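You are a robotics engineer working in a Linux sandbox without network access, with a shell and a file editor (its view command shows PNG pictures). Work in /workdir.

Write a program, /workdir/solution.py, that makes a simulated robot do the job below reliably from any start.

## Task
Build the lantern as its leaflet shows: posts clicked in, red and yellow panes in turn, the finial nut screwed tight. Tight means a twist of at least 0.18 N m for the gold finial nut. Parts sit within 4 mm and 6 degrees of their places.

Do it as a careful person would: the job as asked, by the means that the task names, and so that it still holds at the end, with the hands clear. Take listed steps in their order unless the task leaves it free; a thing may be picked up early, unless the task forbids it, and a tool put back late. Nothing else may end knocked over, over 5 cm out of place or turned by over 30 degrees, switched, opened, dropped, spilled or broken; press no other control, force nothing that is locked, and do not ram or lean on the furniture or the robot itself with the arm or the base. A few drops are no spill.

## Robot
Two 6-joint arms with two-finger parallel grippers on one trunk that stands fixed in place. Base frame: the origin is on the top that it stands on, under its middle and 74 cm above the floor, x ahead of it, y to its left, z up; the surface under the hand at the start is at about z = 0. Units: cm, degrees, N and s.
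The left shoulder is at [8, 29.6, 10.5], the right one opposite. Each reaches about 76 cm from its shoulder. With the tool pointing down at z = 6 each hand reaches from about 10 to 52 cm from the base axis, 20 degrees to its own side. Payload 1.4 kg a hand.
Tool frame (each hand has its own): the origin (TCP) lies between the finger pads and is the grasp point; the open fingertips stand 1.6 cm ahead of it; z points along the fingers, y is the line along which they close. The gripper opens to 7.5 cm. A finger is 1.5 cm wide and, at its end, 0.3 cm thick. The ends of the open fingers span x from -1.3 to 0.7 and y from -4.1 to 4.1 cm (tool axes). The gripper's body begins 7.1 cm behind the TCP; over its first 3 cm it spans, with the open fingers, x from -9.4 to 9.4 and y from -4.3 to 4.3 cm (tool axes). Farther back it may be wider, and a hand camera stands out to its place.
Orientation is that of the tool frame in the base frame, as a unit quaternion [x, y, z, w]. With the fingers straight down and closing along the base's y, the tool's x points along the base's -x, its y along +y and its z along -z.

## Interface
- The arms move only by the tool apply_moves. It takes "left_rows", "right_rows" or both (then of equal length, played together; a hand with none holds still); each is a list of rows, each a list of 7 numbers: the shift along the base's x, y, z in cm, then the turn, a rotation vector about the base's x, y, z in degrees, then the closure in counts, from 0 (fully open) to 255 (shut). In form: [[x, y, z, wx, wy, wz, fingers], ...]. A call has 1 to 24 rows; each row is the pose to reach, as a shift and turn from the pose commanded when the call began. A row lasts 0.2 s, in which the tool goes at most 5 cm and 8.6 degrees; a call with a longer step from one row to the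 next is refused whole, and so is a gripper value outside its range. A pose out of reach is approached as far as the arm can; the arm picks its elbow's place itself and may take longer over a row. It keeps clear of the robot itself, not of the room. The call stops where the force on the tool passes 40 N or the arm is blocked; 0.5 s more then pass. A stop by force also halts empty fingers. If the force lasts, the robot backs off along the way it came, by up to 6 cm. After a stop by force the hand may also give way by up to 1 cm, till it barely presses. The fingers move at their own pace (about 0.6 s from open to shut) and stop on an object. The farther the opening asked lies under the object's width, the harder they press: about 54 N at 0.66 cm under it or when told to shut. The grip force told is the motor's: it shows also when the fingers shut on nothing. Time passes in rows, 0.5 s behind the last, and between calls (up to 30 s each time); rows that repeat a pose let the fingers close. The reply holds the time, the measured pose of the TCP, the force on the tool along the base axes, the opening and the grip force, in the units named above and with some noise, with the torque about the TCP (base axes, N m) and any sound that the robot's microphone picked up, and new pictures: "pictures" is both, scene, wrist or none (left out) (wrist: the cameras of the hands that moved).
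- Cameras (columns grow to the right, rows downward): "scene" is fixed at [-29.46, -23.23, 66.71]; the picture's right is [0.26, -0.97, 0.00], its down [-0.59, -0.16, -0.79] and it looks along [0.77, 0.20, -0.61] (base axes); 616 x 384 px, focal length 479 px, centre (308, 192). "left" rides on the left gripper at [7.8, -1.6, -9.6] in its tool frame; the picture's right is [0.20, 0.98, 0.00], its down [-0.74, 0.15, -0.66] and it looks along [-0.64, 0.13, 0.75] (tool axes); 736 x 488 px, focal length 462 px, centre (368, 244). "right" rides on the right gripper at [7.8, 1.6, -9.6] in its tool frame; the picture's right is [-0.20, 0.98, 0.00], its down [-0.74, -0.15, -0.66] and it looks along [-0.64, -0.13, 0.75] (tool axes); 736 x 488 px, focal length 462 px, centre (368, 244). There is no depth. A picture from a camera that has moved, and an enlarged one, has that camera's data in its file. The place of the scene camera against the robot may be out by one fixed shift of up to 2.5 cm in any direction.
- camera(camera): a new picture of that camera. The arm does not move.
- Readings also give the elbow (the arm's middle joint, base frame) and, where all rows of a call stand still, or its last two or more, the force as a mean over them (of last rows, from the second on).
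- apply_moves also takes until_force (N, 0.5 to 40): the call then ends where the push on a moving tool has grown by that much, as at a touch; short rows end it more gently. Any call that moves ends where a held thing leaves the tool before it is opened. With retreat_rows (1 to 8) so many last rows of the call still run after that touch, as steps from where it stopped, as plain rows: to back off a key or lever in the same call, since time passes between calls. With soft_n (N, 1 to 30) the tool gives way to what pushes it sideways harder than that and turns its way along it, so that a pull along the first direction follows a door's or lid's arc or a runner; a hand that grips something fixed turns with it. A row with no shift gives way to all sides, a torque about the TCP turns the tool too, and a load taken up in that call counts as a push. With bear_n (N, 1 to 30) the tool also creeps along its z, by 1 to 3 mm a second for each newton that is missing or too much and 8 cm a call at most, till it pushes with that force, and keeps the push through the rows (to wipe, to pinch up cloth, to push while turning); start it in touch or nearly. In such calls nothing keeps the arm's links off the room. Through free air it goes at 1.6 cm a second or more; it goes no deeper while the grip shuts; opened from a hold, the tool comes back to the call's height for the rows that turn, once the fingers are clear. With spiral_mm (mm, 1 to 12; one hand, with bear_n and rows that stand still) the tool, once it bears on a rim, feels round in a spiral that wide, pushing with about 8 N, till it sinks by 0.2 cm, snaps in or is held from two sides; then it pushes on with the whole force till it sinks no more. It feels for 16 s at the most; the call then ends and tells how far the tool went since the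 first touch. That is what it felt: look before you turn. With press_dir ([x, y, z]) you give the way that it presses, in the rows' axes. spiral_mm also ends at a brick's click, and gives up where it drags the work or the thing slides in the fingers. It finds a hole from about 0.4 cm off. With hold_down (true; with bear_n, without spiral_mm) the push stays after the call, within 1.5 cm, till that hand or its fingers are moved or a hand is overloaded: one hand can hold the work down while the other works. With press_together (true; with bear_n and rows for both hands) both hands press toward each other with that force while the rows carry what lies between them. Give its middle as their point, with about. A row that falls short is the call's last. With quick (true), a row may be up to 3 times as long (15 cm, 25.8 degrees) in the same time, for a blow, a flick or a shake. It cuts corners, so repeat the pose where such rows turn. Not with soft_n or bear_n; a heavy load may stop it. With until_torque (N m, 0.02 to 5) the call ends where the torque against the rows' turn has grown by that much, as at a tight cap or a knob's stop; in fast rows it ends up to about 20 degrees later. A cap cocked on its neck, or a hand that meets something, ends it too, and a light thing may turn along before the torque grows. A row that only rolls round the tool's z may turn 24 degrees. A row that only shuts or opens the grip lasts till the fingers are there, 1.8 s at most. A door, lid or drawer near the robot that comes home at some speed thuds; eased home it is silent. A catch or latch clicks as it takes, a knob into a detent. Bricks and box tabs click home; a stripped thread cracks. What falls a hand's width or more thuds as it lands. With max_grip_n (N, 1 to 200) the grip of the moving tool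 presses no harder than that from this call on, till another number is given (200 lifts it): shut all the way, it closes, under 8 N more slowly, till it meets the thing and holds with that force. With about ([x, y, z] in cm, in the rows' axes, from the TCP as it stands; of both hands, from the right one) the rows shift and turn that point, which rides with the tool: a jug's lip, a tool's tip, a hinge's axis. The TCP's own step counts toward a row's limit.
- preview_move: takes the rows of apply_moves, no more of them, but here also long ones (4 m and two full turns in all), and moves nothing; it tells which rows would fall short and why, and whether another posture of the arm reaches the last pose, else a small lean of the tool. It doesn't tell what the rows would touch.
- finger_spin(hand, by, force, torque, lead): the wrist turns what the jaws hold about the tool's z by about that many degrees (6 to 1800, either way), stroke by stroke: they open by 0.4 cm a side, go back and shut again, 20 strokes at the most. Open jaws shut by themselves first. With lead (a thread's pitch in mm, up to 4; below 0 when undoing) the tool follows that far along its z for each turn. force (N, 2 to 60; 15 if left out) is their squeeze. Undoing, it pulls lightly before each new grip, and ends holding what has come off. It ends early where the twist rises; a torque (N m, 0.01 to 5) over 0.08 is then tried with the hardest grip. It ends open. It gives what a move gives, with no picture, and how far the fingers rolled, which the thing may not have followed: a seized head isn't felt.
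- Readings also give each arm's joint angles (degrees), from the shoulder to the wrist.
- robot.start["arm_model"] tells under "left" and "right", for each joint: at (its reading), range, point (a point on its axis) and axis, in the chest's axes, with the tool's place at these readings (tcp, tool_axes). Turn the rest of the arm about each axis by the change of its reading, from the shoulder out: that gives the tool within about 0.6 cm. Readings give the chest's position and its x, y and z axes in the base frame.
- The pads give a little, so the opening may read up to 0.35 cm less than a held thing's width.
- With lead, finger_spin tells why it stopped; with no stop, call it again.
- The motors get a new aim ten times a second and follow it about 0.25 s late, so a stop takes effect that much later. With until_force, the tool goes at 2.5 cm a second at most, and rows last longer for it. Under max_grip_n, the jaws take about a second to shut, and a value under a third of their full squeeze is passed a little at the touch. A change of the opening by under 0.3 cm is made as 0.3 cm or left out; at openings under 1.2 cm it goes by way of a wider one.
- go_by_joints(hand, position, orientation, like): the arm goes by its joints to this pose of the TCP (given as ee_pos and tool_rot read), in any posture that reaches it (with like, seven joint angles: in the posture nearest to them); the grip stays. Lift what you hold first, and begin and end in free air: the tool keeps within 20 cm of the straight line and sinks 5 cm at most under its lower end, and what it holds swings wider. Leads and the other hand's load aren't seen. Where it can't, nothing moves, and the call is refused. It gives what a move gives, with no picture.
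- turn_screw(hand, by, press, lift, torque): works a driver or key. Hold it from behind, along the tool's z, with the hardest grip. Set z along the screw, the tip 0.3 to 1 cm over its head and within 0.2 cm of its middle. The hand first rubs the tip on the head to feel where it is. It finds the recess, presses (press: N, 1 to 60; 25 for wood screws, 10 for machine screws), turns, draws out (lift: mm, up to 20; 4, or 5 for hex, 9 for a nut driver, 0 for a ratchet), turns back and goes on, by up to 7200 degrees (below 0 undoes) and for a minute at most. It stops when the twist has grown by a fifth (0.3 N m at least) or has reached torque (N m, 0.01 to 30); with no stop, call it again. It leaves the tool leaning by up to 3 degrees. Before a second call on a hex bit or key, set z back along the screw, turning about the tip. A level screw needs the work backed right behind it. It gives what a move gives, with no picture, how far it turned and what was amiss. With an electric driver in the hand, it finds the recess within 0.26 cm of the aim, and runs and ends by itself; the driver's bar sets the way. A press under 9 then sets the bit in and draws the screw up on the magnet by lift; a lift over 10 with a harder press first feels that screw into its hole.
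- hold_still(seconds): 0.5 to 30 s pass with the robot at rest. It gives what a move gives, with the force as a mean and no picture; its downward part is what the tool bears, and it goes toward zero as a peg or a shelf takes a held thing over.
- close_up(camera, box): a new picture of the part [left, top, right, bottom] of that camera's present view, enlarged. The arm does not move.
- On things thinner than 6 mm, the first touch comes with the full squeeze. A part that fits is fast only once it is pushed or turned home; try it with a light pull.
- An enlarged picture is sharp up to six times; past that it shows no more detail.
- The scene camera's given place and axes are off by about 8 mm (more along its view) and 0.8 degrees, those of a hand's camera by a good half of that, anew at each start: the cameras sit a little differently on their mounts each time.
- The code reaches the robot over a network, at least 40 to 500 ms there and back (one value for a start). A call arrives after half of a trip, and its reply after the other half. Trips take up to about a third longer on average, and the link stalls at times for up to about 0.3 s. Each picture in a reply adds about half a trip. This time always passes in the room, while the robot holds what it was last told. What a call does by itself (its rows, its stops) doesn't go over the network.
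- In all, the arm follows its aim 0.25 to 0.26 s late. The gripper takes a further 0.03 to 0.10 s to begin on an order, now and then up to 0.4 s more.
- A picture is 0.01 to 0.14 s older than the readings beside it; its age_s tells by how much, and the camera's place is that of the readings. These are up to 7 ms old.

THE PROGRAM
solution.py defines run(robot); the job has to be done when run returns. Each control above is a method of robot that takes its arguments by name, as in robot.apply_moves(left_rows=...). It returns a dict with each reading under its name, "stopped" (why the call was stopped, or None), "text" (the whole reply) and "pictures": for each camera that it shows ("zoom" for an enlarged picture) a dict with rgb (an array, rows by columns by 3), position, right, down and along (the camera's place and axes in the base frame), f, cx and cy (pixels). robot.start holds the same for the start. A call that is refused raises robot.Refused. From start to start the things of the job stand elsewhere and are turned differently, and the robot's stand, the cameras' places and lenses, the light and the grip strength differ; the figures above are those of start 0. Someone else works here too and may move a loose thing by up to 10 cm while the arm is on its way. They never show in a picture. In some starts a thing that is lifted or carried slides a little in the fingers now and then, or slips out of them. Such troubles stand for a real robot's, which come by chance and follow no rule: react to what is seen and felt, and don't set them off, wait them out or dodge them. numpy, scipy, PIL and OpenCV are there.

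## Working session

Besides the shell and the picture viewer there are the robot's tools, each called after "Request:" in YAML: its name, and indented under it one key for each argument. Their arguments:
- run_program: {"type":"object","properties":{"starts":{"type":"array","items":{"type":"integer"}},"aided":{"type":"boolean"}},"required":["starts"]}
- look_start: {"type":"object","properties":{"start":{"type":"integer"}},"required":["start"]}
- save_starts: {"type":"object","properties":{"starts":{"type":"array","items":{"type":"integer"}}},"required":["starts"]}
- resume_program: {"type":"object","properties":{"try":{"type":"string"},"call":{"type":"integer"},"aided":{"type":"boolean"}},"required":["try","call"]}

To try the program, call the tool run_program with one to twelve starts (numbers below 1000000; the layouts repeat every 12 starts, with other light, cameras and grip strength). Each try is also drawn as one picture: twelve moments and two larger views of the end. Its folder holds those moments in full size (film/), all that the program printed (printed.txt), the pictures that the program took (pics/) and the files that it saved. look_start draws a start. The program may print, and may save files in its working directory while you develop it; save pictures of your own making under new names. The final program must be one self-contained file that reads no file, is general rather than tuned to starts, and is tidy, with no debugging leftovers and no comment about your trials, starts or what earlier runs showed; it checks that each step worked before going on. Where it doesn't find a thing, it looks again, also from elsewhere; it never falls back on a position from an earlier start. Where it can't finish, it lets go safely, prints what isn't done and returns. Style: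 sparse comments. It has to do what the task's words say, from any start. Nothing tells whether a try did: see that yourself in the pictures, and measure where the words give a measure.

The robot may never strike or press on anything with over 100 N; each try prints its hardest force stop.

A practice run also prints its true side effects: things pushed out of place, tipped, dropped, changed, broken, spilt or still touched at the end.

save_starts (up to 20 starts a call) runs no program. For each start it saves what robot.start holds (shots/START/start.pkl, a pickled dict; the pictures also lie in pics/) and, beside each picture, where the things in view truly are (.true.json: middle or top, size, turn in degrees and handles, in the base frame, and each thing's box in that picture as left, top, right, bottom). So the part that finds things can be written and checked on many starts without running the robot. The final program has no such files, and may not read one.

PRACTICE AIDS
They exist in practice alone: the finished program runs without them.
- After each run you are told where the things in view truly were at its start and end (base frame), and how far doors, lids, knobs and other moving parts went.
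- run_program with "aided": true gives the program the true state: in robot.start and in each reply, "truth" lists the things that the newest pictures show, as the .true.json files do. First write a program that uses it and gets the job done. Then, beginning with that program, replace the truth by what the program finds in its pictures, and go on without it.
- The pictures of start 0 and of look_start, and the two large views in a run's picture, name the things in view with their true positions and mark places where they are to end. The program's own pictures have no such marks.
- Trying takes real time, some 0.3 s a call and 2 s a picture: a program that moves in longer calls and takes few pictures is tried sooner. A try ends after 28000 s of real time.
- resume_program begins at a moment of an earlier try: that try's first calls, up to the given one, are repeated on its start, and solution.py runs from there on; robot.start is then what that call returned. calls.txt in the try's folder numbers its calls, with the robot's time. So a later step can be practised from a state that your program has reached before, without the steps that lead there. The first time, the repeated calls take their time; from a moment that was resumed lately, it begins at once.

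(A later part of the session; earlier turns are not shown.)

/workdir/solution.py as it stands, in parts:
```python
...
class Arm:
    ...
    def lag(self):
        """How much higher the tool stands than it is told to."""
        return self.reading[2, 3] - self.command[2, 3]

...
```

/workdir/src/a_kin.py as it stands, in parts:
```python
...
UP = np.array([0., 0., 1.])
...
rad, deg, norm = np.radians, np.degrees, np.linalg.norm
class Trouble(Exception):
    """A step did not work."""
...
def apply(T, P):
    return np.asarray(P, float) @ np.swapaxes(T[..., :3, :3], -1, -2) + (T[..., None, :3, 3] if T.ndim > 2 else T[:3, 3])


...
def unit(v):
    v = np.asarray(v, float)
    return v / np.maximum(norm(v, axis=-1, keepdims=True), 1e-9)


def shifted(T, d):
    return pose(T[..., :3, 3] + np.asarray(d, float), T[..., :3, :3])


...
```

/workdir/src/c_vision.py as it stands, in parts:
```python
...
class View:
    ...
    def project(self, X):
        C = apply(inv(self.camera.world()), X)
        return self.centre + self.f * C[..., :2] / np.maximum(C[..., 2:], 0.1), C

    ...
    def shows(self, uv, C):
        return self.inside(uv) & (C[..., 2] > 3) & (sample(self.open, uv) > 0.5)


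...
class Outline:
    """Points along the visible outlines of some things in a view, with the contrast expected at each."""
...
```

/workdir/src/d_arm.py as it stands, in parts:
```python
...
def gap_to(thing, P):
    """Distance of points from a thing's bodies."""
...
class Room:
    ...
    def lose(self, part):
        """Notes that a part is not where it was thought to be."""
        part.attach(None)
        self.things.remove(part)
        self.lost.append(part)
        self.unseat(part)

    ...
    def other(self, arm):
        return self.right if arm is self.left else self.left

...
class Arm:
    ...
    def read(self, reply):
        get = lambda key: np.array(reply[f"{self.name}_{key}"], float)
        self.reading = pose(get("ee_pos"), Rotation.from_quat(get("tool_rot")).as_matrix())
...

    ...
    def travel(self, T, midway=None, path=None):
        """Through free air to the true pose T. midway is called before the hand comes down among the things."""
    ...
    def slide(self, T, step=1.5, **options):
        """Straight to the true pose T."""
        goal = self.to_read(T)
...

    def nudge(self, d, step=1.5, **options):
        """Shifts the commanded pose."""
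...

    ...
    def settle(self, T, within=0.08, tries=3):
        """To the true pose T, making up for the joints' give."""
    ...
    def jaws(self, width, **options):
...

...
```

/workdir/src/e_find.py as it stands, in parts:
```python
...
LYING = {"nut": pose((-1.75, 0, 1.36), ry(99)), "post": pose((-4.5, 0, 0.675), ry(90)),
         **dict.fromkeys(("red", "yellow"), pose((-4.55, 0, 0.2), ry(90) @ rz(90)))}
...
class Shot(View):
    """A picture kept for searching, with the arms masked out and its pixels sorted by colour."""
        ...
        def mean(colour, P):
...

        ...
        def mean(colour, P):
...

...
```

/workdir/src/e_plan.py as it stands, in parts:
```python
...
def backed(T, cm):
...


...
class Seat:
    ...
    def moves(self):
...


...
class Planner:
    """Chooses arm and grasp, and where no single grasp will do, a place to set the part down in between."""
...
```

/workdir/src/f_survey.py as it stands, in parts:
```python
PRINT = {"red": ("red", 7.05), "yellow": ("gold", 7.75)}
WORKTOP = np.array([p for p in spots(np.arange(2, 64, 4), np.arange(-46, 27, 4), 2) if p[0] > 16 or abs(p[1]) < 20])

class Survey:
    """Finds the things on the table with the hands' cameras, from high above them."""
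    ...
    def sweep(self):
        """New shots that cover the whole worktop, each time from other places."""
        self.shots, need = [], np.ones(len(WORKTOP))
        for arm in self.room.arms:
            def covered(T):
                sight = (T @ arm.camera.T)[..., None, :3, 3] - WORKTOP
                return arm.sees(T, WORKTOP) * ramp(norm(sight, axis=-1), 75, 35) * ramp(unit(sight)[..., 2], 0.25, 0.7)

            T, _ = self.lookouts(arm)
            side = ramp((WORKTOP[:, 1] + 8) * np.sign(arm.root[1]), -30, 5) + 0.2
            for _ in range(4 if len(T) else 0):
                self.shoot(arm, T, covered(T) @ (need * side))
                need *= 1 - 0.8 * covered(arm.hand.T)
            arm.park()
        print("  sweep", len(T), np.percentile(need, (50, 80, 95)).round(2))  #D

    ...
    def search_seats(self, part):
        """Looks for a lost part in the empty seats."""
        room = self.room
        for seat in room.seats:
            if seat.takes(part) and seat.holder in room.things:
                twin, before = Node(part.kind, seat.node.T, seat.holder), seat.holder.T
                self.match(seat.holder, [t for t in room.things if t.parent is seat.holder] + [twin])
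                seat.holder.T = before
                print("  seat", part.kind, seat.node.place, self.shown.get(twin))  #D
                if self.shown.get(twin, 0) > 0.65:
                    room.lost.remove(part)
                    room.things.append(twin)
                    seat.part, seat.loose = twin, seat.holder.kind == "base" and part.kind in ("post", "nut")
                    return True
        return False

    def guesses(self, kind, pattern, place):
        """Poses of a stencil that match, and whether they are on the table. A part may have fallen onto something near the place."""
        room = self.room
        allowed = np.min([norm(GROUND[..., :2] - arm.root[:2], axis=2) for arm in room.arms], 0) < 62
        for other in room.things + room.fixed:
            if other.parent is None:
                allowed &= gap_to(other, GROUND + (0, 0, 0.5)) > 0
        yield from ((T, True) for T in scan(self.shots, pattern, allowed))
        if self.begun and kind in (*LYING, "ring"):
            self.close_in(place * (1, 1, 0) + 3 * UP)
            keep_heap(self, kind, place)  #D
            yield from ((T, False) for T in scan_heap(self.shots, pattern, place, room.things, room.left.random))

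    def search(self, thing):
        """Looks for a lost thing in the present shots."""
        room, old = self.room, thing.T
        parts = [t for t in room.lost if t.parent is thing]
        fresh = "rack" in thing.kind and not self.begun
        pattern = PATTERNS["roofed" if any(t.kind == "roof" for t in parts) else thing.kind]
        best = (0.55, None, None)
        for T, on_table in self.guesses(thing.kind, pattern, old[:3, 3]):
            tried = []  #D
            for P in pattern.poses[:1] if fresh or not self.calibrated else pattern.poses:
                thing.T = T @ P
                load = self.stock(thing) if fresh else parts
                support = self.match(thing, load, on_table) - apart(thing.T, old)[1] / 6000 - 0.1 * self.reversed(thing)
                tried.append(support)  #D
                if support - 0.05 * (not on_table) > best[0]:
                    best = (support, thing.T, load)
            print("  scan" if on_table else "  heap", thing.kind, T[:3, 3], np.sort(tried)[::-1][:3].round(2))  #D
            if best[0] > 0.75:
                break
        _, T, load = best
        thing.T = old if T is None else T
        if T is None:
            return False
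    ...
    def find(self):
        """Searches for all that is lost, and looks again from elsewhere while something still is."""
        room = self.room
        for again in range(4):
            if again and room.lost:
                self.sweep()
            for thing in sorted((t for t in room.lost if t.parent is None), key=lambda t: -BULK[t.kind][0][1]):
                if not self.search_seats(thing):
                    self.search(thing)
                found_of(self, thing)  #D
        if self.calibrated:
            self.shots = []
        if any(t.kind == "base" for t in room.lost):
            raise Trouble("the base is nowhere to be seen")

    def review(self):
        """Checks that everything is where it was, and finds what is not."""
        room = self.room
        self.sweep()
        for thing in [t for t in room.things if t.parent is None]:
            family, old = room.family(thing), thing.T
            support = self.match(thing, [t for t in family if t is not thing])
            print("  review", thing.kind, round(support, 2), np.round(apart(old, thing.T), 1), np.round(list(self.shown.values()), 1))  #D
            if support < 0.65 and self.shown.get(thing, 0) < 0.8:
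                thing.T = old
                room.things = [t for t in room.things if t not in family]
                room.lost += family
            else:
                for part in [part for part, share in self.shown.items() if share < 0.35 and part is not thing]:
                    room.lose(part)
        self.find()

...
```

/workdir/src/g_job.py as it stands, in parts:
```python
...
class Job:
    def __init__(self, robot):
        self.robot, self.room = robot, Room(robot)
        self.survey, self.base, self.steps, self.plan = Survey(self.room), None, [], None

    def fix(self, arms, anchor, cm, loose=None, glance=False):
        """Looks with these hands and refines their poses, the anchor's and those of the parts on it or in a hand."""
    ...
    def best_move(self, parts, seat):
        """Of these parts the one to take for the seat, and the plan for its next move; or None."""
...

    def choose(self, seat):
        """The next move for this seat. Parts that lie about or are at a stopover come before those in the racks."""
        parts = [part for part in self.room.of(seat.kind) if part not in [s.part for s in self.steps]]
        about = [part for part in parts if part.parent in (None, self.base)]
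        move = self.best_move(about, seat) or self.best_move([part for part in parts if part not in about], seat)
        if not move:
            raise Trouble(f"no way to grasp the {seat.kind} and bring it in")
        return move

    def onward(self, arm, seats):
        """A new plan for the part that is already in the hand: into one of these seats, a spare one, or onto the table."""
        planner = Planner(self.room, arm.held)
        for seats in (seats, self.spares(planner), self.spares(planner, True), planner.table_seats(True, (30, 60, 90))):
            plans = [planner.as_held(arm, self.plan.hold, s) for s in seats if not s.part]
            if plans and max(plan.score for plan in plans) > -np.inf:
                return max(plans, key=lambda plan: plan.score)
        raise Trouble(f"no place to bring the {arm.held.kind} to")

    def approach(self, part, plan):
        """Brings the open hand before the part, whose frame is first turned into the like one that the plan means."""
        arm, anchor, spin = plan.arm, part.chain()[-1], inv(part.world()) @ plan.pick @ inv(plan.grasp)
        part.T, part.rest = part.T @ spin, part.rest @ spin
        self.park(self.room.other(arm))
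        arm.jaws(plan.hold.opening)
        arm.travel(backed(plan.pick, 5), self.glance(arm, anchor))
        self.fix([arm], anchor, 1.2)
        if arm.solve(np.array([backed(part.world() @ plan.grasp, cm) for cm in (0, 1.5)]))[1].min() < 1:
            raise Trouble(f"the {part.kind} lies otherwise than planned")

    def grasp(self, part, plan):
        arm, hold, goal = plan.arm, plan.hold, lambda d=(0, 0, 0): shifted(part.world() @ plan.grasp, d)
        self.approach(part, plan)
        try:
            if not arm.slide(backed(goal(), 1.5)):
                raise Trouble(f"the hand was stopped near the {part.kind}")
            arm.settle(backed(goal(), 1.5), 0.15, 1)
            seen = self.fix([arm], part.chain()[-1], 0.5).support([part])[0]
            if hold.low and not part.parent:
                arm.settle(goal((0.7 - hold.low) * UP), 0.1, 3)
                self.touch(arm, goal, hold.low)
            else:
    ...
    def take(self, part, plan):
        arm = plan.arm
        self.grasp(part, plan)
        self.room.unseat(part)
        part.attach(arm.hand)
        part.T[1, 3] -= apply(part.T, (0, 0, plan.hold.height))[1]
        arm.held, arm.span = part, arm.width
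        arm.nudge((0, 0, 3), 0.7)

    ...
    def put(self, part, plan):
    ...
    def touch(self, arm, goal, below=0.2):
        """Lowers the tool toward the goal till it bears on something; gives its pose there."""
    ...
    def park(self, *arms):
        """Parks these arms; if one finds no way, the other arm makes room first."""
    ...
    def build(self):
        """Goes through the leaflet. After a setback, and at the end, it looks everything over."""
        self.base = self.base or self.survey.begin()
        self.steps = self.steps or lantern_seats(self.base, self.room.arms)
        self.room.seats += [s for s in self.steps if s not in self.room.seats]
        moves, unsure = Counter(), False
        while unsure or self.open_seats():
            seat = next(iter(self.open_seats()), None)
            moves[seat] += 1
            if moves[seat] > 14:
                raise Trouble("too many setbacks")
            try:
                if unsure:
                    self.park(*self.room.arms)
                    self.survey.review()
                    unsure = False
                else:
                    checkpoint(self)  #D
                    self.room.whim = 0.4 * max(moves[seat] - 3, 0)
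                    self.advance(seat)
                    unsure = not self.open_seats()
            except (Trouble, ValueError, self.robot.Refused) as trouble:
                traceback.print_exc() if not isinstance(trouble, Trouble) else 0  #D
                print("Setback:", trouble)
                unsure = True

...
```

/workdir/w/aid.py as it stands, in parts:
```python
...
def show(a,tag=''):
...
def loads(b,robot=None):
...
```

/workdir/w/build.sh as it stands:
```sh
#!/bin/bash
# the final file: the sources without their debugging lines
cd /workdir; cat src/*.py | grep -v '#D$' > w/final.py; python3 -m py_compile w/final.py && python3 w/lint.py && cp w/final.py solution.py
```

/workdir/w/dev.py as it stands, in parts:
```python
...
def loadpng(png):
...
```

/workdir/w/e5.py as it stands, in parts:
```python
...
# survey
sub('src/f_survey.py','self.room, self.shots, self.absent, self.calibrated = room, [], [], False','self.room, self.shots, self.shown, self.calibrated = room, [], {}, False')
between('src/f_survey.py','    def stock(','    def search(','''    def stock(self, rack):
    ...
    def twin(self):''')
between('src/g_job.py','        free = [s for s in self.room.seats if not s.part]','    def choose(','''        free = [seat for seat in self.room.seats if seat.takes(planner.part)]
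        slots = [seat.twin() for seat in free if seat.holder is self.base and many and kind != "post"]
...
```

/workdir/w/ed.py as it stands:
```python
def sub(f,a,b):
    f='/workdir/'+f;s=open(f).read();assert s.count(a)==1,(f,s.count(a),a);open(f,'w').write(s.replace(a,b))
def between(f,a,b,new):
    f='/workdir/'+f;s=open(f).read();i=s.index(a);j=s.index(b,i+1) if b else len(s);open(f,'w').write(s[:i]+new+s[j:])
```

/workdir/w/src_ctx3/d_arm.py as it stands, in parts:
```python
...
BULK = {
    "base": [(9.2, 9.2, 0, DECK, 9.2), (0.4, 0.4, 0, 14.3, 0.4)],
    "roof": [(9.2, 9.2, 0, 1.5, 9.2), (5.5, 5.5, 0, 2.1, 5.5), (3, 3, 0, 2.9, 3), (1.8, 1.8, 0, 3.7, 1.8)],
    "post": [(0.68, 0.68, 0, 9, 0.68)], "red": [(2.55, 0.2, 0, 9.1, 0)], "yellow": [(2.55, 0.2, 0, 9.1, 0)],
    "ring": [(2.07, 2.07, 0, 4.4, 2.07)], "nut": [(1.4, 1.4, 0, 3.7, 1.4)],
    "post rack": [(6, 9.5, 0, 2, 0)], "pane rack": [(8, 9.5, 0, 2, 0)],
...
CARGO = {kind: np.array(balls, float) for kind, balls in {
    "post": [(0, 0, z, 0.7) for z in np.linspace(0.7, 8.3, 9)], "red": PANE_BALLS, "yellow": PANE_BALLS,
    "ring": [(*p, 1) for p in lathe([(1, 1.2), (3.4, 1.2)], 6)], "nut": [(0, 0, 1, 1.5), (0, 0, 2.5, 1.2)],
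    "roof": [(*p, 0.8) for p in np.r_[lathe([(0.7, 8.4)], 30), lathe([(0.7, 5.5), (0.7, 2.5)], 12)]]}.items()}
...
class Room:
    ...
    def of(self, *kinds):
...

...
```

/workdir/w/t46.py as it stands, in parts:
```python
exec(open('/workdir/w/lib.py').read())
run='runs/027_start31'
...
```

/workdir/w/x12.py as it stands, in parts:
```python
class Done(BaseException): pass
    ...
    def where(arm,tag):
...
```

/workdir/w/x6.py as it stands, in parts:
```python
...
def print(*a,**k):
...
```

```bash
cd /workdir; sed -n 76,304p src/c_vision.py; cat w/aid.py | cut -c1-200
```

```text
    flat = np.clip(uv.reshape(len(uv), -1, 2), -9, 9999)
    return cv2.remap(image, flat, None, cv2.INTER_LINEAR, borderMode=cv2.BORDER_REPLICATE).reshape(uv.shape[:-1] + image.shape[2:])


def cast(eye, rays, things):
    """For each ray the distance, material and index of the first thing it meets."""
    far = np.where(rays[:, 2] < -0.01, -eye[2] / np.minimum(rays[:, 2], -0.01) + 1.5, 1e3)
    material, who = np.full(len(rays), MATERIAL["table"]), np.full(len(rays), -1)
    for k, thing in enumerate(things):
        T = thing.world()
        o, d = (eye - T[:3, 3]) @ T[:3, :3], rays @ T[:3, :3]
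        for piece in thing.pieces:
            to = piece.centre - o
            along = d @ to
            near = np.flatnonzero((to @ to - along ** 2 < piece.radius ** 2) & (along > -piece.radius))
            if not len(near):
                continue
            slope = d[near] @ piece.planes[:, :3].T
            t = -(piece.planes[:, :3] @ o + piece.planes[:, 3]) / np.where(np.abs(slope) < 1e-9, 1e-9, slope)
            enter, leave = np.where(slope < 0, t, -1e9).max(1), np.where(slope >= 0, t, 1e9).min(1)
            met = (enter < leave) & (enter > 0.5)
            enter = enter - 0.5 * piece.mark
            met &= enter < far[near]
            i = near[met]
            far[i], material[i], who[i] = enter[met], piece.material, k
    return far, material, who


class Outline:
    """Points along the visible outlines of some things in a view, with the contrast expected at each."""

    def __init__(self, view, targets, things, gap=5.0):
        self.view, self.targets = view, targets
        eye = view.camera.place
        rows = []
        for k, thing in enumerate(targets):
            T = thing.world()
            o = (eye - T[:3, 3]) @ T[:3, :3]
            for piece in thing.pieces:
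                if piece.quiet:
                    continue
                A, B = piece.points[piece.ends[:, 0]], piece.points[piece.ends[:, 1]]
                rim = np.flatnonzero(((o - A) * piece.n1).sum(1) * ((o - A) * piece.n2).sum(1) < 0)
                A, B = A[rim], B[rim]
                sight = (A + B) / 2 - o
                out = np.cross(B - A, sight)
                length = norm(out, axis=1) / (sight ** 2).sum(1) * view.f
                out = unit(out) * np.sign((out * (piece.n1 + piece.n2)[rim]).sum(1))[:, None]
                count = np.where(length < 1.5, 0, np.clip(np.round(length / gap), 1, 150)).astype(int)
                e = np.repeat(np.arange(len(rim)), count)
                s = (np.arange(len(e)) - np.repeat(np.cumsum(count) - count, count) + 0.5) / count[e]
                rows.append(np.c_[A[e] + s[:, None] * (B - A)[e], out[e] @ T[:3, :3].T, np.full(len(e), k),
                                  np.full(len(e), piece.material), np.minimum(length[e] / count[e] / gap, 1)])
        rows = np.concatenate(rows)
        self.local, self.who = rows[:, :3], rows[:, 6].astype(int)
        uv, C = view.project(self.points())
        n = unit((rows[:, 3:6] @ view.camera.world()[:3, :3])[:, :2])
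        ok = np.flatnonzero(view.shows(uv, C))
        depth, own = norm(C[ok], axis=1), rows[ok, 7].astype(int)
        step = max(1.5, view.f / 600)
        far, material, _ = cast(eye, view.rays(np.concatenate([uv[ok] + s * step * n[ok] for s in (-0.7, 1, 2.5)])), things)
        far, material = far.reshape(3, -1), material.reshape(3, -1)
        contrast = TONE[own] - TONE[material[1]]
        seen = (material[0] == own) & (far[0] > depth - 6) & (far[1] > depth - 0.6) & (material[2] == material[1])
        seen &= (material[1] != MATERIAL["unknown"]) & (norm(contrast, axis=1) > 0.08)
        ok = ok[seen]
        self.local, self.who, self.normal, self.weight = self.local[ok], self.who[ok], n[ok], rows[ok, 8]
        self.contrast = contrast[seen]
        self.uv, self.depth = uv[ok], C[ok, 2]

    def points(self):
        T = np.array([t.world() for t in self.targets])[self.who]
        return np.einsum("nij,nj->ni", T[:, :3, :3], self.local) + T[:, :3, 3]

    def strength(self, step):
        """How well a step in tone, from outside to inside, matches the expected one: 0 to 1."""
        size = norm(self.contrast, axis=1)[:, None]
        along = np.einsum("nkc,nc->nk", step, self.contrast) / size
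        return np.clip(along / (0.45 * size), 0, 1) * np.clip(along / (norm(step, axis=2) + 1e-6), 0, 1) ** 2, along

    def search(self, reach, keep=3):
        """Offsets along the normal of the best few edges near each point, and their strengths."""
        s = np.arange(-reach - 5, reach + 6)
        tangent = self.normal[:, ::-1] * (1, -1)
        at = self.uv[:, None] + s[:, None] * self.normal[:, None]
        rgb = sum(sample(self.view.rgb, at + t * tangent[:, None]) for t in (-1.2, 0, 1.2)) / 3
        shade = tone(rgb)
        value, along = self.strength(shade[:, :-4] - shade[:, 4:])
        peak = np.zeros_like(value)
        peak[:, 1:-1] = (along[:, 1:-1] >= along[:, :-2]) & (along[:, 1:-1] > along[:, 2:])
        value = (value + 0.02 * np.clip(along, 0, 2)) * peak * self.view.inside(at[:, 2:-2], 1)
        value[:, :3] = value[:, -3:] = 0
        best = np.argsort(-value, 1)[:, :keep]
        value = np.take_along_axis(value, best, 1)
        row = np.arange(len(best))[:, None, None]
        window = rgb[row, np.clip(best[..., None] + 2 + np.arange(-3, 4), 0, len(s) - 1)]
        jump = window[:, :, :2].mean(2) - window[:, :, -2:].mean(2)
        rise = np.einsum("nkwc,nkc->nkw", window[:, :, :-1] - window[:, :, 1:], jump)
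        rise = np.clip(rise - 0.3 * rise.max(2, keepdims=True), 0, None) + 1e-6
        return s[best + 2] + rise @ (np.arange(6) - 2.5) / rise.sum(2), np.where(value > 0.15, value, 0)

    def best_shift(self, reach, pick=None):
        """The shift of the picture, up to reach pixels, that fits the outline best."""
        k = max(1, int(reach / 14))
        small = cv2.GaussianBlur(tone(self.view.rgb), (0, 0), 0.9 * k)
        s = np.arange(-reach, reach + 1, 1.5 * k)
        shifts = np.stack(np.meshgrid(s, s), -1).reshape(-1, 2)
        at, n = self.uv[:, None] + shifts, 1.8 * k * self.normal[:, None]
        value = self.strength(sample(small, at - n) - sample(small, at + n))[0]
        score = self.weight @ np.where(self.view.inside(at), value, 0.25) / self.weight.sum()
        i = np.argmax(score - 0.06 * (shifts ** 2).sum(1) / reach ** 2)
        return shifts[i], score[i]


def twist_of(T):
    return np.r_[T[:3, 3], logm(T[:3, :3])]


class Fit:
    """Moves the free nodes till the outlines of the targets lie on the edges in the pictures.

    looks: (view, targets) pairs. free: for each node its expected pose and the information on it.
    """

    def __init__(self, looks, free, things):
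        self.looks, self.free, self.things = looks, free, things
        self.nodes = list(free)

    def outlines(self, gap):
        found = [Outline(view, targets, self.things, gap) for view, targets in self.looks if targets]
        return [o for o in found if len(o.uv)]

    def slopes(self, o, normal):
        """Pixel positions, and how their offsets along the normal change with each free node."""
        X = o.points()
        uv, C = o.view.project(X)
        g = np.c_[normal, -(normal * C[:, :2]).sum(1) / C[:, 2]] * (o.view.f / C[:, 2:]) @ o.view.camera.world()[:3, :3].T
        J = np.zeros((len(X), len(self.nodes), 6))
        cameras = o.view.camera.chain()
        for i, node in enumerate(self.nodes):
            sign = np.array([node in t.chain() for t in o.targets], float)[o.who] - (node in cameras)
            if sign.any():
                T = node.world()
                J[:, i] = sign[:, None] * np.c_[g @ T[:3, :3], np.cross(X - T[:3, 3], g) @ T[:3, :3]]
        return uv, J.reshape(len(X), -1)

    def step(self, terms):
        n = 6 * len(self.nodes)
        H, b = np.zeros((n, n)), np.zeros(n)
        for i, node in enumerate(self.nodes):
            T0, info = self.free[node]
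            s = slice(6 * i, 6 * i + 6)
            D = inv(T0) @ node.T
            A = np.eye(6)
            A[:3, :3] = D[:3, :3]
            A[3:, 3:] = expm(logm(D[:3, :3]) / 2)
            H[s, s], b[s] = A.T @ info @ A, -A.T @ info @ twist_of(D)
        for J, miss, w in terms:
            H += J.T @ (J * w[:, None])
            b += J.T @ (w * miss)
        for node, d in zip(self.nodes, np.linalg.solve(H, b).reshape(-1, 6)):
            node.T = node.T @ pose(d[:3], expm(d[3:]))

    def share(self, o):
        """Weights such that a long outline does not count as endless evidence."""
        total = np.bincount(o.who, o.weight, len(o.targets))
        most = np.array([120 if t.kind == "base" else 40 for t in o.targets])
        return o.weight * np.minimum(1, most / np.maximum(total, 1))[o.who]

    def rough(self, cm):
        """Slides each view's outlines as a whole onto the picture."""
        jobs = [(o, o.uv + o.best_shift(np.clip(cm * o.view.f / np.median(o.depth), 8, 200))[0])
                for o in self.outlines(10.0)]
        for _ in range(3):
            terms = []
            for o, goal in jobs:
                for axis in np.eye(2):
                    uv, J = self.slopes(o, np.tile(axis, (len(goal), 1)))
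                    terms.append((J, (goal - uv) @ axis, self.share(o) / (o.view.f / 15) ** 2))
            self.step(terms)
        return self

    def refine(self, cms=(0.8, 0.5, 0.25, 0.15)):
        for cm in cms:
            jobs = []
            for o in self.outlines(7.0 if cm > 0.3 else 5.0):
                scale = o.view.f / o.depth
                reach = int(np.clip(cm * np.median(scale), 4, 60))
                offset, value = o.search(reach)
                jobs.append((o, offset + (o.uv * o.normal).sum(1)[:, None], value, reach, np.hypot(0.5, 0.02 * scale)))
            for shrink in (0.6, 0.4, 0.3, 0.2):
                terms = []
                for o, goal, value, reach, noise in jobs:
                    uv, J = self.slopes(o, o.normal)
                    miss = goal - (uv * o.normal).sum(1)[:, None]
                    width = np.maximum(shrink * reach, 1.5 * noise)[:, None]
                    like = value / (1 + (miss / width) ** 2) ** 2
                    k = np.argmax(like, 1)[:, None]
                    miss, like = np.take_along_axis(miss, k, 1)[:, 0], np.take_along_axis(like, k, 1)[:, 0]
                    terms.append((J, miss, self.share(o) * like * (1.5 / width[:, 0]) ** 2))
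                self.step(terms)
        self.found = {}
        for o, goal, value, reach, noise in jobs:
            miss = goal - (o.view.project(o.points())[0] * o.normal).sum(1)[:, None]
            hit = ((np.abs(miss) < 2.5 * noise[:, None]) & (value > 0.25)).any(1)
            weight = o.weight * np.minimum(norm(o.contrast, axis=1) / 0.3, 1)
            for k, thing in enumerate(o.targets):
                self.found[o.view, thing] = np.array([weight[(o.who == k) & hit].sum(), weight[o.who == k].sum()])
        self.jobs = jobs
        return self

    def best_of(self, *methods):
        """Runs each method from the present poses, and keeps the result that the pictures support best."""
        start, tried = [node.T for node in self.nodes], []
        for method in methods:
            for node, T in zip(self.nodes, start):
                node.T = T
            method()
            share, length = self.support()
            tried.append((share * length / (length + 8), [node.T for node in self.nodes], self.found, self.jobs))
        _, poses, self.found, self.jobs = max(tried, key=lambda trial: trial[0])
        for node, T in zip(self.nodes, poses):
            node.T = T

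    def support(self, things=None, view=None):
        """The share of the outline that lies on edges, and the outline's length in points."""
        hit, total = sum((n for (v, t), n in self.found.items()
                          if (things is None or t in things) and view in (None, v)), np.zeros(2))
        return hit / max(total, 1e-6), total

# ---- development aids (never in the final file)
import pickle,time,traceback
from PIL import Image
LOG=[]
class Tap:
    def __init__(s,r): TAP[:]=[s];s.r=r;s.start=r.start;s.Refused=r.Refused;s.truth=r.start.get('truth');s.last=r.start;s.tag='';s.n=0;s.pics=0;s.hard=None
    def __getattr__(s,k):
        f=getattr(s.r,k)
        def g(**kw):
            o=f(**kw);s.n+=1
            if 'time' in o: s.last=o
            h=[l for l in o.get('text','').split('\n') if 'hardest press' in l]
            if h and h!=s.hard:
                s.hard=h;print('  PRESS',s.n,k,h,{a:o.get(a) for a in ('left_joint angles','right_joint angles','left_elbow','right_elbow','left_ee_pos','right_ee_pos')},[l[:250] for l in o['text'].sp
            if o.get('pictures'):
                s.truth=o.get('truth');s.pics+=1;_note(s.truth)
                if 0: LOG.append(dict(tag=s.tag,n=s.n,pictures={c:dict(p) for c,p in o['pictures'].items()},cam=kw.get('camera'),truth=o.get('truth'),last={a:b for a,b in s.last.items() if a not in('p
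            return o
        return g
def dump(robot): pickle.dump([dict(robot.start)]+LOG,open('log.pkl','wb'))
KINDS={'lantern base':'base','lantern roof':'roof','lantern post':'post','red lantern pane':'red','yellow lantern pane':'yellow','ring light':'ring','gold finial nut':'nut'}
def true_pose(t):
    k=KINDS[t['name']];c=np.array(t['centre'],float)
    if k=='nut' or t['tilt']>30: 
        R=rz(t["yaw"])@ry(t["tilt"]);return pose(c-R[:,2]*t['size'][2]/2,R)
    return pose([c[0],c[1],t['foot_top_z'][0]],rz(t['yaw']))
def truth_nodes(things): return [Node(KINDS[t['name']],true_pose(t)) for t in things or [] if t['name'] in KINDS]
def show(a,tag=''):
    r=a.reply;print(f"  [{a.robot.n}] {tag}",a.name,'lag',((a.reading-a.command)[:3,3]*10).round(1),'F',a.force,'tq',a.torque,'w',a.width,[l[:170] for l in r['text'].split('\n') if not l.startswith(('
def keep(job,fit):
    V=[v for v,_ in fit.looks];N=list(set(n for t in list(fit.things)+[v.camera for v in V]+list(fit.free)+[t for _,T in fit.looks for t in T] for n in t.chain()));I={n:i for i,n in enumerate(N)};I[No
    pickle.dump(dict(nodes=[(n.kind,n.T,I[n.parent]) for n in N],looks=[(v.key,I[v.camera],[I[t] for t in T]) for v,T in fit.looks],free={I[n]:x for n,x in fit.free.items()},things=[I[t] for t in fit.
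import builtins
def print0(*a,**k):
    if TAP and not getattr(TAP[0],'offline',0):
        with open('dbg.txt','a') as f: builtins.print(*a,file=f)
    else: builtins.print(*a,**k)
_vi=View.__init__
def _view_init(s,p,c):
    _vi(s,p,c);s.key=(np.round(p['position'],2).tolist(),float(p['f']),TAP[0].pics if TAP else 0)
View.__init__=_view_init;TAP=[]
def draw(fit,view):
    im=(255*(np.clip(view.rgb,0,255)/255)**.8).astype(np.uint8)
    for o,goal,value,reach,noise in getattr(fit,'jobs',[]):
        if o.view is not view: continue
        uv=view.project(o.points())[0];miss=goal-(uv*o.normal).sum(1)[:,None]
        hit=((np.abs(miss)<2.5*noise[:,None])&(value>.25)).any(1)
        for u,h in zip(uv,hit): cv2.circle(im,tuple(np.round(u*8).astype(int)),7,(0,255,0) if h else (0,0,255),-1,cv2.LINE_AA,3)
    return im
def report(job,fit,tag):
    n=TAP[0].n;s=[]
    for k,(view,tg) in enumerate(fit.looks):
        s.append('/'.join('%.2f:%d'%fit.support([t],view) for t in tg if t.parent is None or t.parent.kind=='palm')+' all %.2f:%d'%fit.support(None,view))
        Image.fromarray(draw(fit,view)).save(f'f{n:04d}_{k}_{tag.replace(" ","_")}.jpg',quality=88)
    mv=' '.join(f"{nd.kind}({apart(T0,nd.T)[0]*10:.1f},{apart(T0,nd.T)[1]:.1f})" for nd,(T0,_) in fit.free.items() if nd.parent is None or nd.parent.kind=='palm')
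    print(f'  [{n}] {tag}:',' | '.join(s),mv)
def true_of(job,node):
    if node is None: return None
    L=[t for t in TAP[0].truth or [] if KINDS.get(t['name'])==node.kind]
    if not L: return None
    c=apply(node.world(),[0,0,L[0]['size'][2]/2]);t=min(L,key=lambda t:norm(c-t['centre']));return (np.round(c-t['centre'],1).tolist(),t['centre'],t['yaw'],t['tilt'])
def rough_racks(room):
    for kinds,rack in ((('post',),'post rack'),(('red','yellow'),'pane rack')):
        P=room.of(*kinds);R=P[0].T[:3,:3];X=np.array([p.place for p in P])@R
        c=(X.min(0)+X.max(0))/2;c[2]=0;room.things.append(Node(rack,pose(R@c,R)))
def truth_setup(job,truth):
    room=job.room;room.things=truth_nodes(truth);rough_racks(room);room.widen(room.things);room.floor=0
    for p in room.of('post'): p.attach(room.of('post rack')[0])
    for p in room.of('red','yellow'): p.attach(room.of('pane rack')[0])
    job.survey.begun=True;job.base=room.of('base')[0];room.seats=[s for r in room.of('post rack','pane rack') for s in rack_seats(r)]
    for s in room.seats: s.part=min(room.of('post','red','yellow'),key=lambda p:norm(p.place-s.node.place));s.part.rest=s.part.T.copy()
    job.steps=lantern_seats(job.base,room.arms);room.seats+=job.steps
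import io,zlib,base64
class Saver(pickle.Pickler):
    def persistent_id(s,o):
        if isinstance(o,type) and globals().get(o.__name__) is o and o.__module__==Trouble.__module__: return ('c',o.__name__)
        if isinstance(o,Tap): return ('r',0)
        if isinstance(o,Hold): return ('h',[(k,v.index(o)) for k,v in HOLDS.items() if o in v][0])
        if isinstance(o,list):
            for k,v in SHAPE.items():
                if o is v: return ('s',k)
def dumps(o):
    b=io.BytesIO();Saver(b).dump(o);return b.getvalue()
def loads(b,robot=None):
    class L(pickle.Unpickler):
        def persistent_load(s,p): return {'c':lambda k:globals()[k],'r':lambda k:robot,'s':lambda k:SHAPE[k],'h':lambda k:HOLDS[k[0]][k[1]]}[p[0]](p[1])
    return L(io.BytesIO(b)).load()
def checkpoint(job):
    shots,job.survey.shots=job.survey.shots,[];r=TAP[0]
    for a in job.room.arms: a.reply=None
    open(f's{r.n:04d}.pkl','wb').write(dumps(job));job.survey.shots=shots;print(f'CHECKPOINT {r.n} t={r.last["time"]:.0f}')
    STOP[0]-=1
    if STOP[0]<0: raise Done()
STOP=[999]
def on_cut(a):
    print('  CUT',a.name,a.robot.n,'q',deg(a.q).round(),'tcp',a.hand.place,'cam',a.camera.place,'elbow',a.reply[a.name+'_elbow'],'F',a.force,[l[:200] for l in a.reply['text'].split('\n') if not l.star
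def keep_survey(sv):
    if not TAP: return
    shots,sv.shots=sv.shots,[]
    for a in sv.room.arms: a.reply=None
    open(f'v{TAP[0].n:04d}.pkl','wb').write(dumps((sv,[(s.key,s.arm,s.q,s.camera.T,s.other_q) for s in shots])));sv.shots=shots
_si=Shot.__init__
def _shot_init(s,p,arm): _si(s,p,arm);s.other_q=arm.room.other(arm).q
Shot.__init__=_shot_init
def tell_plan(job,seat):
    p=job.plan;print(seat.kind.upper(),'' if p.seat is seat else 'DETOUR',p.seat.node.place.round(1),round(p.score,1),p.arm.name,'lean',angle(p.pick[:3,2],-UP).round(),angle(p.place[:3,2],-UP).round()
np.set_printoptions(suppress=True,precision=2,linewidth=200,legacy='1.25')
def keep_heap(sv,kind,place):
    if not TAP or 'offline' in vars(TAP[0]): return
    shots,sv.shots=sv.shots,[]
    for a in sv.room.arms: a.reply=None
    open(f'h{TAP[0].n:04d}.pkl','wb').write(dumps((sv,kind,place,[(s.key,s.arm,s.q,s.camera.T,s.other_q) for s in shots],dict(SEEN))));sv.shots=shots
SEEN={}
def found_of(sv,thing):
    if not sv.begun: return
    ok=thing in sv.room.things;print('FOUND' if ok else 'SEATED' if thing not in sv.room.lost else 'NOTFOUND',thing.kind,apply(thing.T,[0,0,4.5*(thing.kind in('post','red','yellow'))]).round(1),'tilt'
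def _note(t):
    for x in t or []:
        if x['name'] in KINDS and KINDS[x['name']]!='base' and x['tilt']>4: SEEN[KINDS[x['name']]]=(x['centre'],x['yaw'],x['tilt'])
```

```bash
cd /workdir; cp -r src w/src_bak14; cat > /tmp/e1.py <<'EOF'
import sys;sys.path.insert(0,'/workdir/w')
from ed import *
S='src/f_survey.py';J='src/g_job.py'
sub(S,'np.arange(-46, 27, 4), 2) if p[0] > 16 or abs(p[1]) < 20])','np.arange(-46, 43, 4), 2) if p[0] > 16 or abs(p[1]) < 20])')
sub(S,'''        """New shots that cover the whole worktop, each time from other places."""
        self.shots, need = [], np.ones(len(WORKTOP))
''','''        """New shots that cover the worktop, each time from other places, and most of all where something was lost."""
        self.shots, need = [], np.where(WORKTOP[:, 1] < 27, 1., 0)
        if self.begun and self.room.lost:
            need += cdist(WORKTOP, [t.place for t in self.room.lost]).min(1) < 30
''')
between(S,'    def guesses(self, kind, pattern, place):','        room = self.room\n        allowed','''    def guesses(self, kind, pattern, place, again):
        """Poses of a stencil that match, and whether they are on the table.

        A part may have fallen onto something: near the place where it was lost, or else onto one big thing after the other.
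        """
''')
sub(S,'''        if self.begun and kind in (*LYING, "ring"):
''','''        if self.begun and kind in (*LYING, "ring"):
            big = sorted((t.place for t in room.of("base", "roof", "post rack", "pane rack")), key=lambda p: norm(p - place))
            place = [place, *big][again % (len(big) + 1)]
''')
sub(S,'''    def search(self, thing):
        """Looks for a lost thing in the present shots."""
''','''    def doubles(self, thing):
        """Whether a part would lie where another one of its shape is known to be."""
        others = [t for t in self.room.things if BULK[t.kind] == BULK[thing.kind]]
        return any(np.mean(gap_to(t, apply(thing.T, CARGO[thing.kind][:, :3])) < 0.4) > 0.3 for t in others)

    def search(self, thing, again):
        """Looks for a lost thing in the present shots; the more often it has looked, the less will do."""
''')
sub(S,'best = (0.55, None, None)','best = (0.55 + self.begun * max(0.15 - 0.05 * again, 0), None, None)')
sub(S,'self.guesses(thing.kind, pattern, old[:3, 3])','self.guesses(thing.kind, pattern, old[:3, 3], again)')
sub(S,'if support - 0.05 * (not on_table) > best[0]:','if support - 0.05 * (not on_table) > best[0] and not self.doubles(thing):')
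sub(S,'''        for again in range(4):
            if again and room.lost:''','''        for again in range(5):
            if again and room.lost:''')
sub(S,'self.search(thing)\n','self.search(thing, again)\n')
sub(S,'''        room = self.room
        self.sweep()
''','''        room = self.room
        fast = [s.part for s in room.seats if s.holder.kind == "base" and s.kind in ("ring", "post") and not s.loose]
        self.sweep()
''')
sub(S,'if share < 0.35 and part is not thing]','if share < 0.35 and part not in (thing, *fast)]')

between(J,'    def choose(self, seat):','    def onward(','''    def choose(self, seat):
        """The next move for this seat. Parts that lie about or are at a stopover come before those in the racks.

        A part on the table that the fingers can't get at is first shoved into the open; then there is no move yet.
        """
        parts = [part for part in self.room.of(seat.kind) if part not in [s.part for s in self.steps]]
        about = [part for part in parts if part.parent in (None, self.base)]
        move = self.best_move([part for part in about if self.fumbles[part] < 3], seat)
        if not move and any(self.shove(part) for part in about if part.parent is None):
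            return None
        self.fumbles.clear() if not move else None
        move = move or self.best_move([part for part in parts if part not in about], seat)
        if not move:
            raise Trouble(f"no way to grasp the {seat.kind} and bring it in")
        return move

    def shove(self, part):
        """Pushes a part toward open table with the shut fingertips; tells whether there was a way to."""
        push = Planner(self.room, part).shove()
        if not push:
            return False
        arm, T, shift = push
        print("SHOVE", part.kind, arm.name, T[:3, 3], shift)  #D
        self.park(self.room.other(arm))
        arm.jaws(0)
        arm.travel(backed(shifted(T, 0.4 * UP), 5))
        if arm.slide(shifted(T, 0.8 * UP), 0.8, until_force=20):
            arm.settle(shifted(T, 0.6 * UP), 0.15, 2)
            self.touch(arm, lambda d=(0, 0, 0): shifted(T, d), 0)
            arm.nudge(max(arm.lag() - 0.1, 0) * UP)
            arm.nudge(shift, 0.5, until_force=20)
            show(arm, f"shoved {(arm.hand.T - T)[:3, 3].round(1)}")  #D
        part.T = shifted(part.T, (arm.hand.T - T)[:3, 3] * (1, 1, 0))
        arm.slide(shifted(arm.hand.T, 3 * UP - 0.7 * unit(shift)))
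        self.fumbles[part] = 0
        self.room.lose(part)
        self.look_over()
        return True

    def look_over(self):
        self.park(*self.room.arms)
        self.survey.review()

''')
sub(J,'''        self.survey, self.base, self.steps, self.plan = Survey(self.room), None, [], None
''','''        self.survey, self.base, self.steps, self.plan = Survey(self.room), None, [], None
        self.fumbles = Counter()
''')
sub(J,'''                    self.park(*self.room.arms)
                    self.survey.review()
                    unsure = False''','''                    self.look_over()
                    unsure = False''')
EOF
python3 /tmp/e1.py; grep -n "def advance" -A16 src/g_job.py
```

```text
503:    def advance(self, seat):
504-        """One move toward filling this seat."""
505-        part = self.plan and self.plan.arm.held
506-        if part:
507-            self.plan = self.onward(self.plan.arm, [seat] if self.plan.hold.use == "final" and part.kind == seat.kind else [])
508-        elif seat.part:
509-            return self.secure(seat)
510-        else:
511-            part, self.plan = self.choose(seat)
512-            tell_plan(self, seat)  #D
513-            self.take(part, self.plan)
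514-        self.put(part, self.plan)
515-
516-    def build(self):
517-        """Goes through the leaflet. After a setback, and at the end, it looks everything over."""
518-        self.base = self.base or self.survey.begin()
519-        self.steps = self.steps or lantern_seats(self.base, self.room.arms)
```

```bash
cd /workdir; cat > /tmp/e2.py <<'EOF'
import sys;sys.path.insert(0,'/workdir/w')
from ed import *
J='src/g_job.py'
sub(J,'''        move = self.best_move([part for part in about if self.fumbles[part] < 3], seat)
        if not move and any(self.shove(part) for part in about if part.parent is None):
            return None
        self.fumbles.clear() if not move else None
''','''        move = self.best_move(about, seat) if self.fumbles < 3 else None
        self.fumbles %= 3
        if not move and any(self.shove(part) for part in about if part.parent is None):
            return None
''')
sub(J,'        self.fumbles[part] = 0\n','')
sub(J,'''        self.survey, self.base, self.steps, self.plan = Survey(self.room), None, [], None
        self.fumbles = Counter()
''','''        self.survey, self.base, self.steps, self.plan, self.fumbles = Survey(self.room), None, [], None, 0
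''')
sub(J,'''        arm = plan.arm
        self.grasp(part, plan)
''','''        arm = plan.arm
        self.fumbles += 1
        self.grasp(part, plan)
        self.fumbles = 0
''')
sub(J,'''            part, self.plan = self.choose(seat)
''','''            move = self.choose(seat)
            if not move:
                return
            part, self.plan = move
''')
sub(J,'if moves[seat] > 14:','if moves[seat] > 24:')
sub(J,'self.room.whim = 0.4 * max(moves[seat] - 3, 0)','self.room.whim = np.clip(0.4 * (moves[seat] - 3), 0, 2)')
EOF
python3 /tmp/e2.py; w/build.sh; cat w/t33.py | head -60; cat w/lint.py
```

```text
undefined []
once ['run']
lines 2188 longest 143
# dry run with a perfect robot and no vision
exec(open('w/lib.py').read())
import sys;exec(open('w/layout_table.py').read())
class Done(Exception): pass
class Sim(Fake):
    def __init__(s,start):
        s.start=start;s.last={k:v for k,v in start.items() if k!='pictures'};s.n=0;s.t=0;s.truth=None;s.offline=1;s.pics=0;s.strokes=0
    def apply_moves(s,left_rows=None,right_rows=None,**o):
        name='left' if left_rows else 'right';rows=np.array(left_rows or right_rows);s.n+=1;s.t+=.2*len(rows)+.8;r=s.last=dict(s.last,stopped=None,text='',time=s.t)
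        R0=Rotation.from_quat(r[name+'_tool_rot']).as_matrix();P=pose(np.array(r[name+'_ee_pos'])+rows[:,:3],expm(rad(rows[:,3:6]))@R0)
        A=np.r_[pose(r[name+'_ee_pos'],R0)[None],P];st=np.array([apart(a,b) for a,b in zip(A,A[1:])]).max(0)
        assert st[0]<5 and st[1]<8.6,st
        arm=getattr(s.job.room,name);room=inverse(arm.root,P)[1]
        if room.min()<-1.5: print('  REACH',name,room.min().round(1),traceback.extract_stack()[-4].name,traceback.extract_stack()[-3].name)
        r[name+'_ee_pos']=P[-1,:3,3];r[name+'_tool_rot']=Rotation.from_matrix(P[-1,:3,:3]).as_quat()
        w=7.5*(1-rows[-1,6]/255)
        if rows[-1,6]==255 and 'max_grip_n' in o and s.job.plan: w=s.job.plan.hold.width
        elif rows[-1,6]==255: w=r[name+'_width'] if arm.closure==255 and getattr(arm,'was',0)==255 else 0
        arm.was=rows[-1,6];r[name+'_width']=w
        if traceback.extract_stack()[-4].name=='press': r['text']='heard: snap'
        if 'until_torque' in o:
            s.strokes+=1;r[name+'_ft_torque']=[0,0,.5*(s.strokes>3)]
            if s.strokes>3: r['text']='the torque grew';r['stopped']='x';r[name+'_ee_pos']=P[0,:3,3];r[name+'_tool_rot']=Rotation.from_matrix(P[0,:3,:3]).as_quat()
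        return r
class Good:
    def support(s,*a): return 1,100
Job.fix=lambda *a,**k:Good();show=peek=nut_hook=checkpoint=on_cut=lambda *a:0;true_of=lambda *a:0
Survey.review=lambda s:0
_lag=Arm.lag
Arm.lag=lambda a:-1 if a.robot.strokes==1 else _lag(a)
_p=print
def print(*a,**k):
    if not str(a[0]).startswith(('  miss','  confirm')): _p(*a,**k)
def setup(s):
    d=pickle.load(open(f'shots/{s}/start.pkl','rb'));r=Sim(d);TAP[:]=[r];job=r.job=Job(r)
    for a in job.room.arms: a.rise()
    truth_setup(job,LAYOUTS[s%12]);return job
if __name__=='__main__':
  for s in map(int,sys.argv[1:]):
    print('== layout',s);t0=time.time()
    try: job=setup(s);job.build()
    except Exception: traceback.print_exc(file=sys.stdout)
    print('cpu',round(time.time()-t0),'calls',job.robot.n,'t',round(job.robot.t),flush=True)
# names used but never defined, and names defined but never used
import ast,builtins,re
s=open('/workdir/w/final.py').read();t=ast.parse(s);st=set(dir(builtins));ld={}
for n in ast.walk(t):
    if isinstance(n,ast.Name):
        if isinstance(n.ctx,ast.Load): ld[n.id]=1
        else: st.add(n.id)
    elif isinstance(n,(ast.FunctionDef,ast.ClassDef)): st.add(n.name)
    elif isinstance(n,ast.arg): st.add(n.arg)
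    elif isinstance(n,ast.alias): st.add((n.asname or n.name))
    elif isinstance(n,ast.ExceptHandler) and n.name: st.add(n.name)
bad=[k for k in ld if k not in st];print('undefined',bad)
print('once',[w for w in st-set(dir(builtins)) if len(re.findall(r'\b'+w+r'\b',s))==1])
print('lines',s.count('\n'),'longest',max(map(len,s.split('\n'))));exit(bool(bad))
```

```bash
cd /workdir; grep -n "FOUND\|Setback" runs/036_start7/log.txt | head -8 | cut -c1-220; ls runs/036_start7/h*.pkl | head; cat w/lib.py | cut -c1-220; ls runs/036_start7/film | head -20
```

```text
32:Setback: the base is not seen where it was
46:NOTFOUND ring [32.6 -9.2  2.6] tilt 0 head 53 ([32.0, -12.6, 4.5], 155.0, 90)
55:NOTFOUND ring [32.6 -9.2  2.6] tilt 0 head 53 ([32.0, -12.6, 4.5], 155.0, 90)
64:NOTFOUND ring [32.6 -9.2  2.6] tilt 0 head 53 ([32.0, -12.6, 4.5], 155.0, 90)
73:NOTFOUND ring [32.6 -9.2  2.6] tilt 0 head 53 ([32.0, -12.6, 4.5], 155.0, 90)
75:Setback: no way to grasp the ring and bring it in
89:NOTFOUND ring [32.6 -9.2  2.6] tilt 0 head 53 ([32.0, -12.6, 4.5], 155.0, 90)
98:NOTFOUND ring [32.6 -9.2  2.6] tilt 0 head 53 ([32.0, -12.6, 4.5], 155.0, 90)
runs/036_start7/h0111.pkl
runs/036_start7/h0143.pkl
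runs/036_start7/h0174.pkl
runs/036_start7/h0205.pkl
runs/036_start7/h0239.pkl
runs/036_start7/h0269.pkl
runs/036_start7/h0298.pkl
runs/036_start7/h0330.pkl
runs/036_start7/h0359.pkl
runs/036_start7/h0392.pkl
import glob
exec(''.join(open(f).read() for f in sorted(glob.glob('/workdir/src/*.py'))))
exec(open('/workdir/w/dev.py').read());exec(open('/workdir/w/aid.py').read())
np.set_printoptions(suppress=True,precision=2,linewidth=180)
class Fake:
    class Refused(Exception): pass
    def __init__(s,start): s.start=start
def loadfit(run,n):
    k=pickle.load(open(f'{run}/k{n:04d}.pkl','rb'));P=sorted((f for f in glob.glob(run+'/pics/*.png') if '/000_' not in f),key=lambda f:int(f.split('/')[-1].split('_')[0]))
    N=[Node(kind,T) for kind,T,_ in k['nodes']]
    for nd,(_,_,p) in zip(N,k['nodes']): nd.parent=None if p is None else N[p]
    looks=[]
    for (pos,f,i),c,T in k['looks']:
        p=loadpng(P[i-1]);assert norm(p['position']-pos)<.05,(p['position'],pos)
        looks.append((View(p,N[c]),[N[t] for t in T]))
    return Fit(looks,{N[i]:x for i,x in k['free'].items()},[N[i] for i in k['things']]),k['truth']
def loadjob(run,n):
    job=loads(open(f'{run}/s{n:04d}.pkl','rb').read(),None);job.room.whim=0;return job
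def loadshots(job,run,a,b):
    out=[]
    for f in sorted(glob.glob(run+'/pics/*.png'),key=lambda f:int(f.split('/')[-1].split('_')[0])):
        n,name=f.split('/')[-1][:-4].split('_')
        if a<=int(n)<=b and name in HANDS:
            p=loadpng(f);arm=getattr(job.room,name);o=job.room.other(arm)
            for x in (arm,o): x.shift,x.skew,x.width=np.zeros(3),np.eye(3),0
            o.put(o.solve(o.parking())[0]);arm.put(inverse(arm.root,campose(p)@inv(arm.mount))[0]);out.append(Shot(p,arm));out[-1].name=n
    return out
00_0s.png
01_57s.png
02_113s.png
03_192s.png
04_313s.png
05_487s.png
06_755s.png
07_942s.png
08_1169s.png
09_1441s.png
10_1777s.png
11_2150s.png
```

```bash
cd /workdir; ls w/t5*.py w/t6*.py; cat w/t56.py | cut -c1-240; cat w/t60.py | cut -c1-240
```

```text
w/t5.py
w/t50.py
w/t51.py
w/t52.py
w/t53.py
w/t54.py
w/t55.py
w/t56.py
w/t6.py
w/t60.py
w/t61.py
w/t62.py
w/t63.py
w/t64.py
exec(open('w/lib.py').read())
run='runs/031_start127';job=loadjob(run,332);room=job.room;sv=job.survey;sv.begun=True
sv.shots=loadshots(job,run,389,406)
reds=[p for p in room.of('red') if p.parent.kind=='pane rack'];print([p.place for p in reds])
for t in [t for t in room.things if t.parent is None]:
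    sv.match(t,[x for x in room.family(t) if x is not t])
    if t.kind=='pane rack': gone=min(reds,key=lambda p:sv.shown.get(p,1));print({(p.kind,tuple(p.place[:2].round())):round(v,2) for p,v in sv.shown.items()})
room.lose(gone);sv.close_in=lambda p:0;t0=time.time()
print(sv.search(gone),time.time()-t0,gone.place,gone.axis)
ims=[]
for s in sv.shots:
    uv,C=s.project([gone.place])
    if s.shows(uv,C)[0]:
        im=s.rgb.astype(np.uint8).copy();o=Outline(s,[gone],room.things)
        for u in o.uv: cv2.circle(im,tuple(u.round().astype(int)),1,(0,255,0),-1)
        im=np.pad(im,((150,150),(150,150),(0,0)));u=uv[0].astype(int)+150;ims.append(im[u[1]-150:u[1]+150,u[0]-150:u[0]+150])
Image.fromarray(np.hstack(ims)).save('/tmp/m.png')
import sys
exec(open('w/lib.py').read())
for run,n in (('4',820),('9',818),('21',695),('25',861)):
    job=loadjob('runs/036_start'+run,n);room=job.room
    seat=job.open_seats()[0];parts=[p for p in room.of(seat.kind) if p not in [s.part for s in job.steps]]
    print('==',run,seat.kind,[(p.place.round(1),p.axis.round(2),p.T[:3,0].round(2)) for p in parts],[t.kind for t in room.lost])
    p=parts[0];pl=Planner(room,p)
    for t in room.things:
        if t is not p:
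            g=(gap_to(t,apply(p.T,CARGO[p.kind][:,:3]))-CARGO[p.kind][:,3]).min()
            if g<3: print('   near',t.kind,t.place.round(1),round(g,2))
    for whim in (0,1):
        room.whim=whim;picks=pl.out_of(p.world())
        print([(a.name[0],pl.holds.index(h),int(np.isfinite(s).sum()),round(s.max(),1)) for (a,h),(s,_) in picks.items()])
    room.whim=0;t0=time.time();m=job.best_move([p],seat);print(m and (m[1].score,m[1].seat.node.place),time.time()-t0)
```

```bash
cd /workdir; grep -n "keep_heap" -A4 w/aid.py | cut -c1-260 | head; cat > w/t65.py <<'EOF'
# loads a saved heap search
exec(open('w/lib.py').read())
def loadheap(run,n):
    sv,kind,place,S,seen=loads(open(f'{run}/h{n:04d}.pkl','rb').read(),None)
    P=sorted((f for f in glob.glob(run+'/pics/*.png') if '/000_' not in f),key=lambda f:int(f.split('/')[-1].split('_')[0]))
    for (pos,f,i),arm,q,T,oq in S:
        p=loadpng(P[i-1]);assert norm(p['position']-pos)<.05
        arm.put(q);arm.room.other(arm).put(oq);s=Shot(p,arm);s.camera.T=T;sv.shots.append(s)
    return sv,kind,place,seen
def crops(sv,place,things=(),h=70,n=6,z=3):
    ims=[]
    for s in sorted(sv.shots,key=lambda s:norm(s.camera.place-place)):
        uv,C=s.project([place])
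        if s.shows(uv,C)[0] and len(ims)<n:
            im=cv2.resize(s.rgb.astype(np.uint8),None,fx=z,fy=z,interpolation=cv2.INTER_CUBIC)
            if things:
                for u in Outline(s,list(things),sv.room.things+[t for t in things if t not in sv.room.things]).uv: cv2.circle(im,tuple((u*z+1).round().astype(int)),1,(0,255,0),-1)
            H=h*z;im=np.pad(im,((H,H),(H,H),(0,0)));u=(uv[0]*z).astype(int)+H;ims.append(im[u[1]-H:u[1]+H,u[0]-H:u[0]+H])
    while len(ims)%3: ims.append(0*ims[0])
    Image.fromarray(np.vstack([np.hstack(ims[k:k+3]) for k in range(0,len(ims),3)])).save('/tmp/m.png')
if __name__=='__main__':
    sv,kind,place,seen=loadheap('runs/036_start7',111);print(kind,place,seen,len(sv.shots))
    crops(sv,np.array([32,-12.6,4.5]))
EOF
python3 w/t65.py
```

```text
109:def keep_heap(sv,kind,place):
110-    if not TAP or 'offline' in vars(TAP[0]): return
111-    shots,sv.shots=sv.shots,[]
112-    for a in sv.room.arms: a.reply=None
113-    open(f'h{TAP[0].n:04d}.pkl','wb').write(dumps((sv,kind,place,[(s.key,s.arm,s.q,s.camera.T,s.other_q) for s in shots],dict(SEEN))));sv.shots=shots
ring [32.58 -9.15  2.59] {'nut': ([54.6, 17.9, 1.3], -147.0, 101), 'ring': ([32.0, -12.6, 4.5], 155.0, 90)} 12
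```

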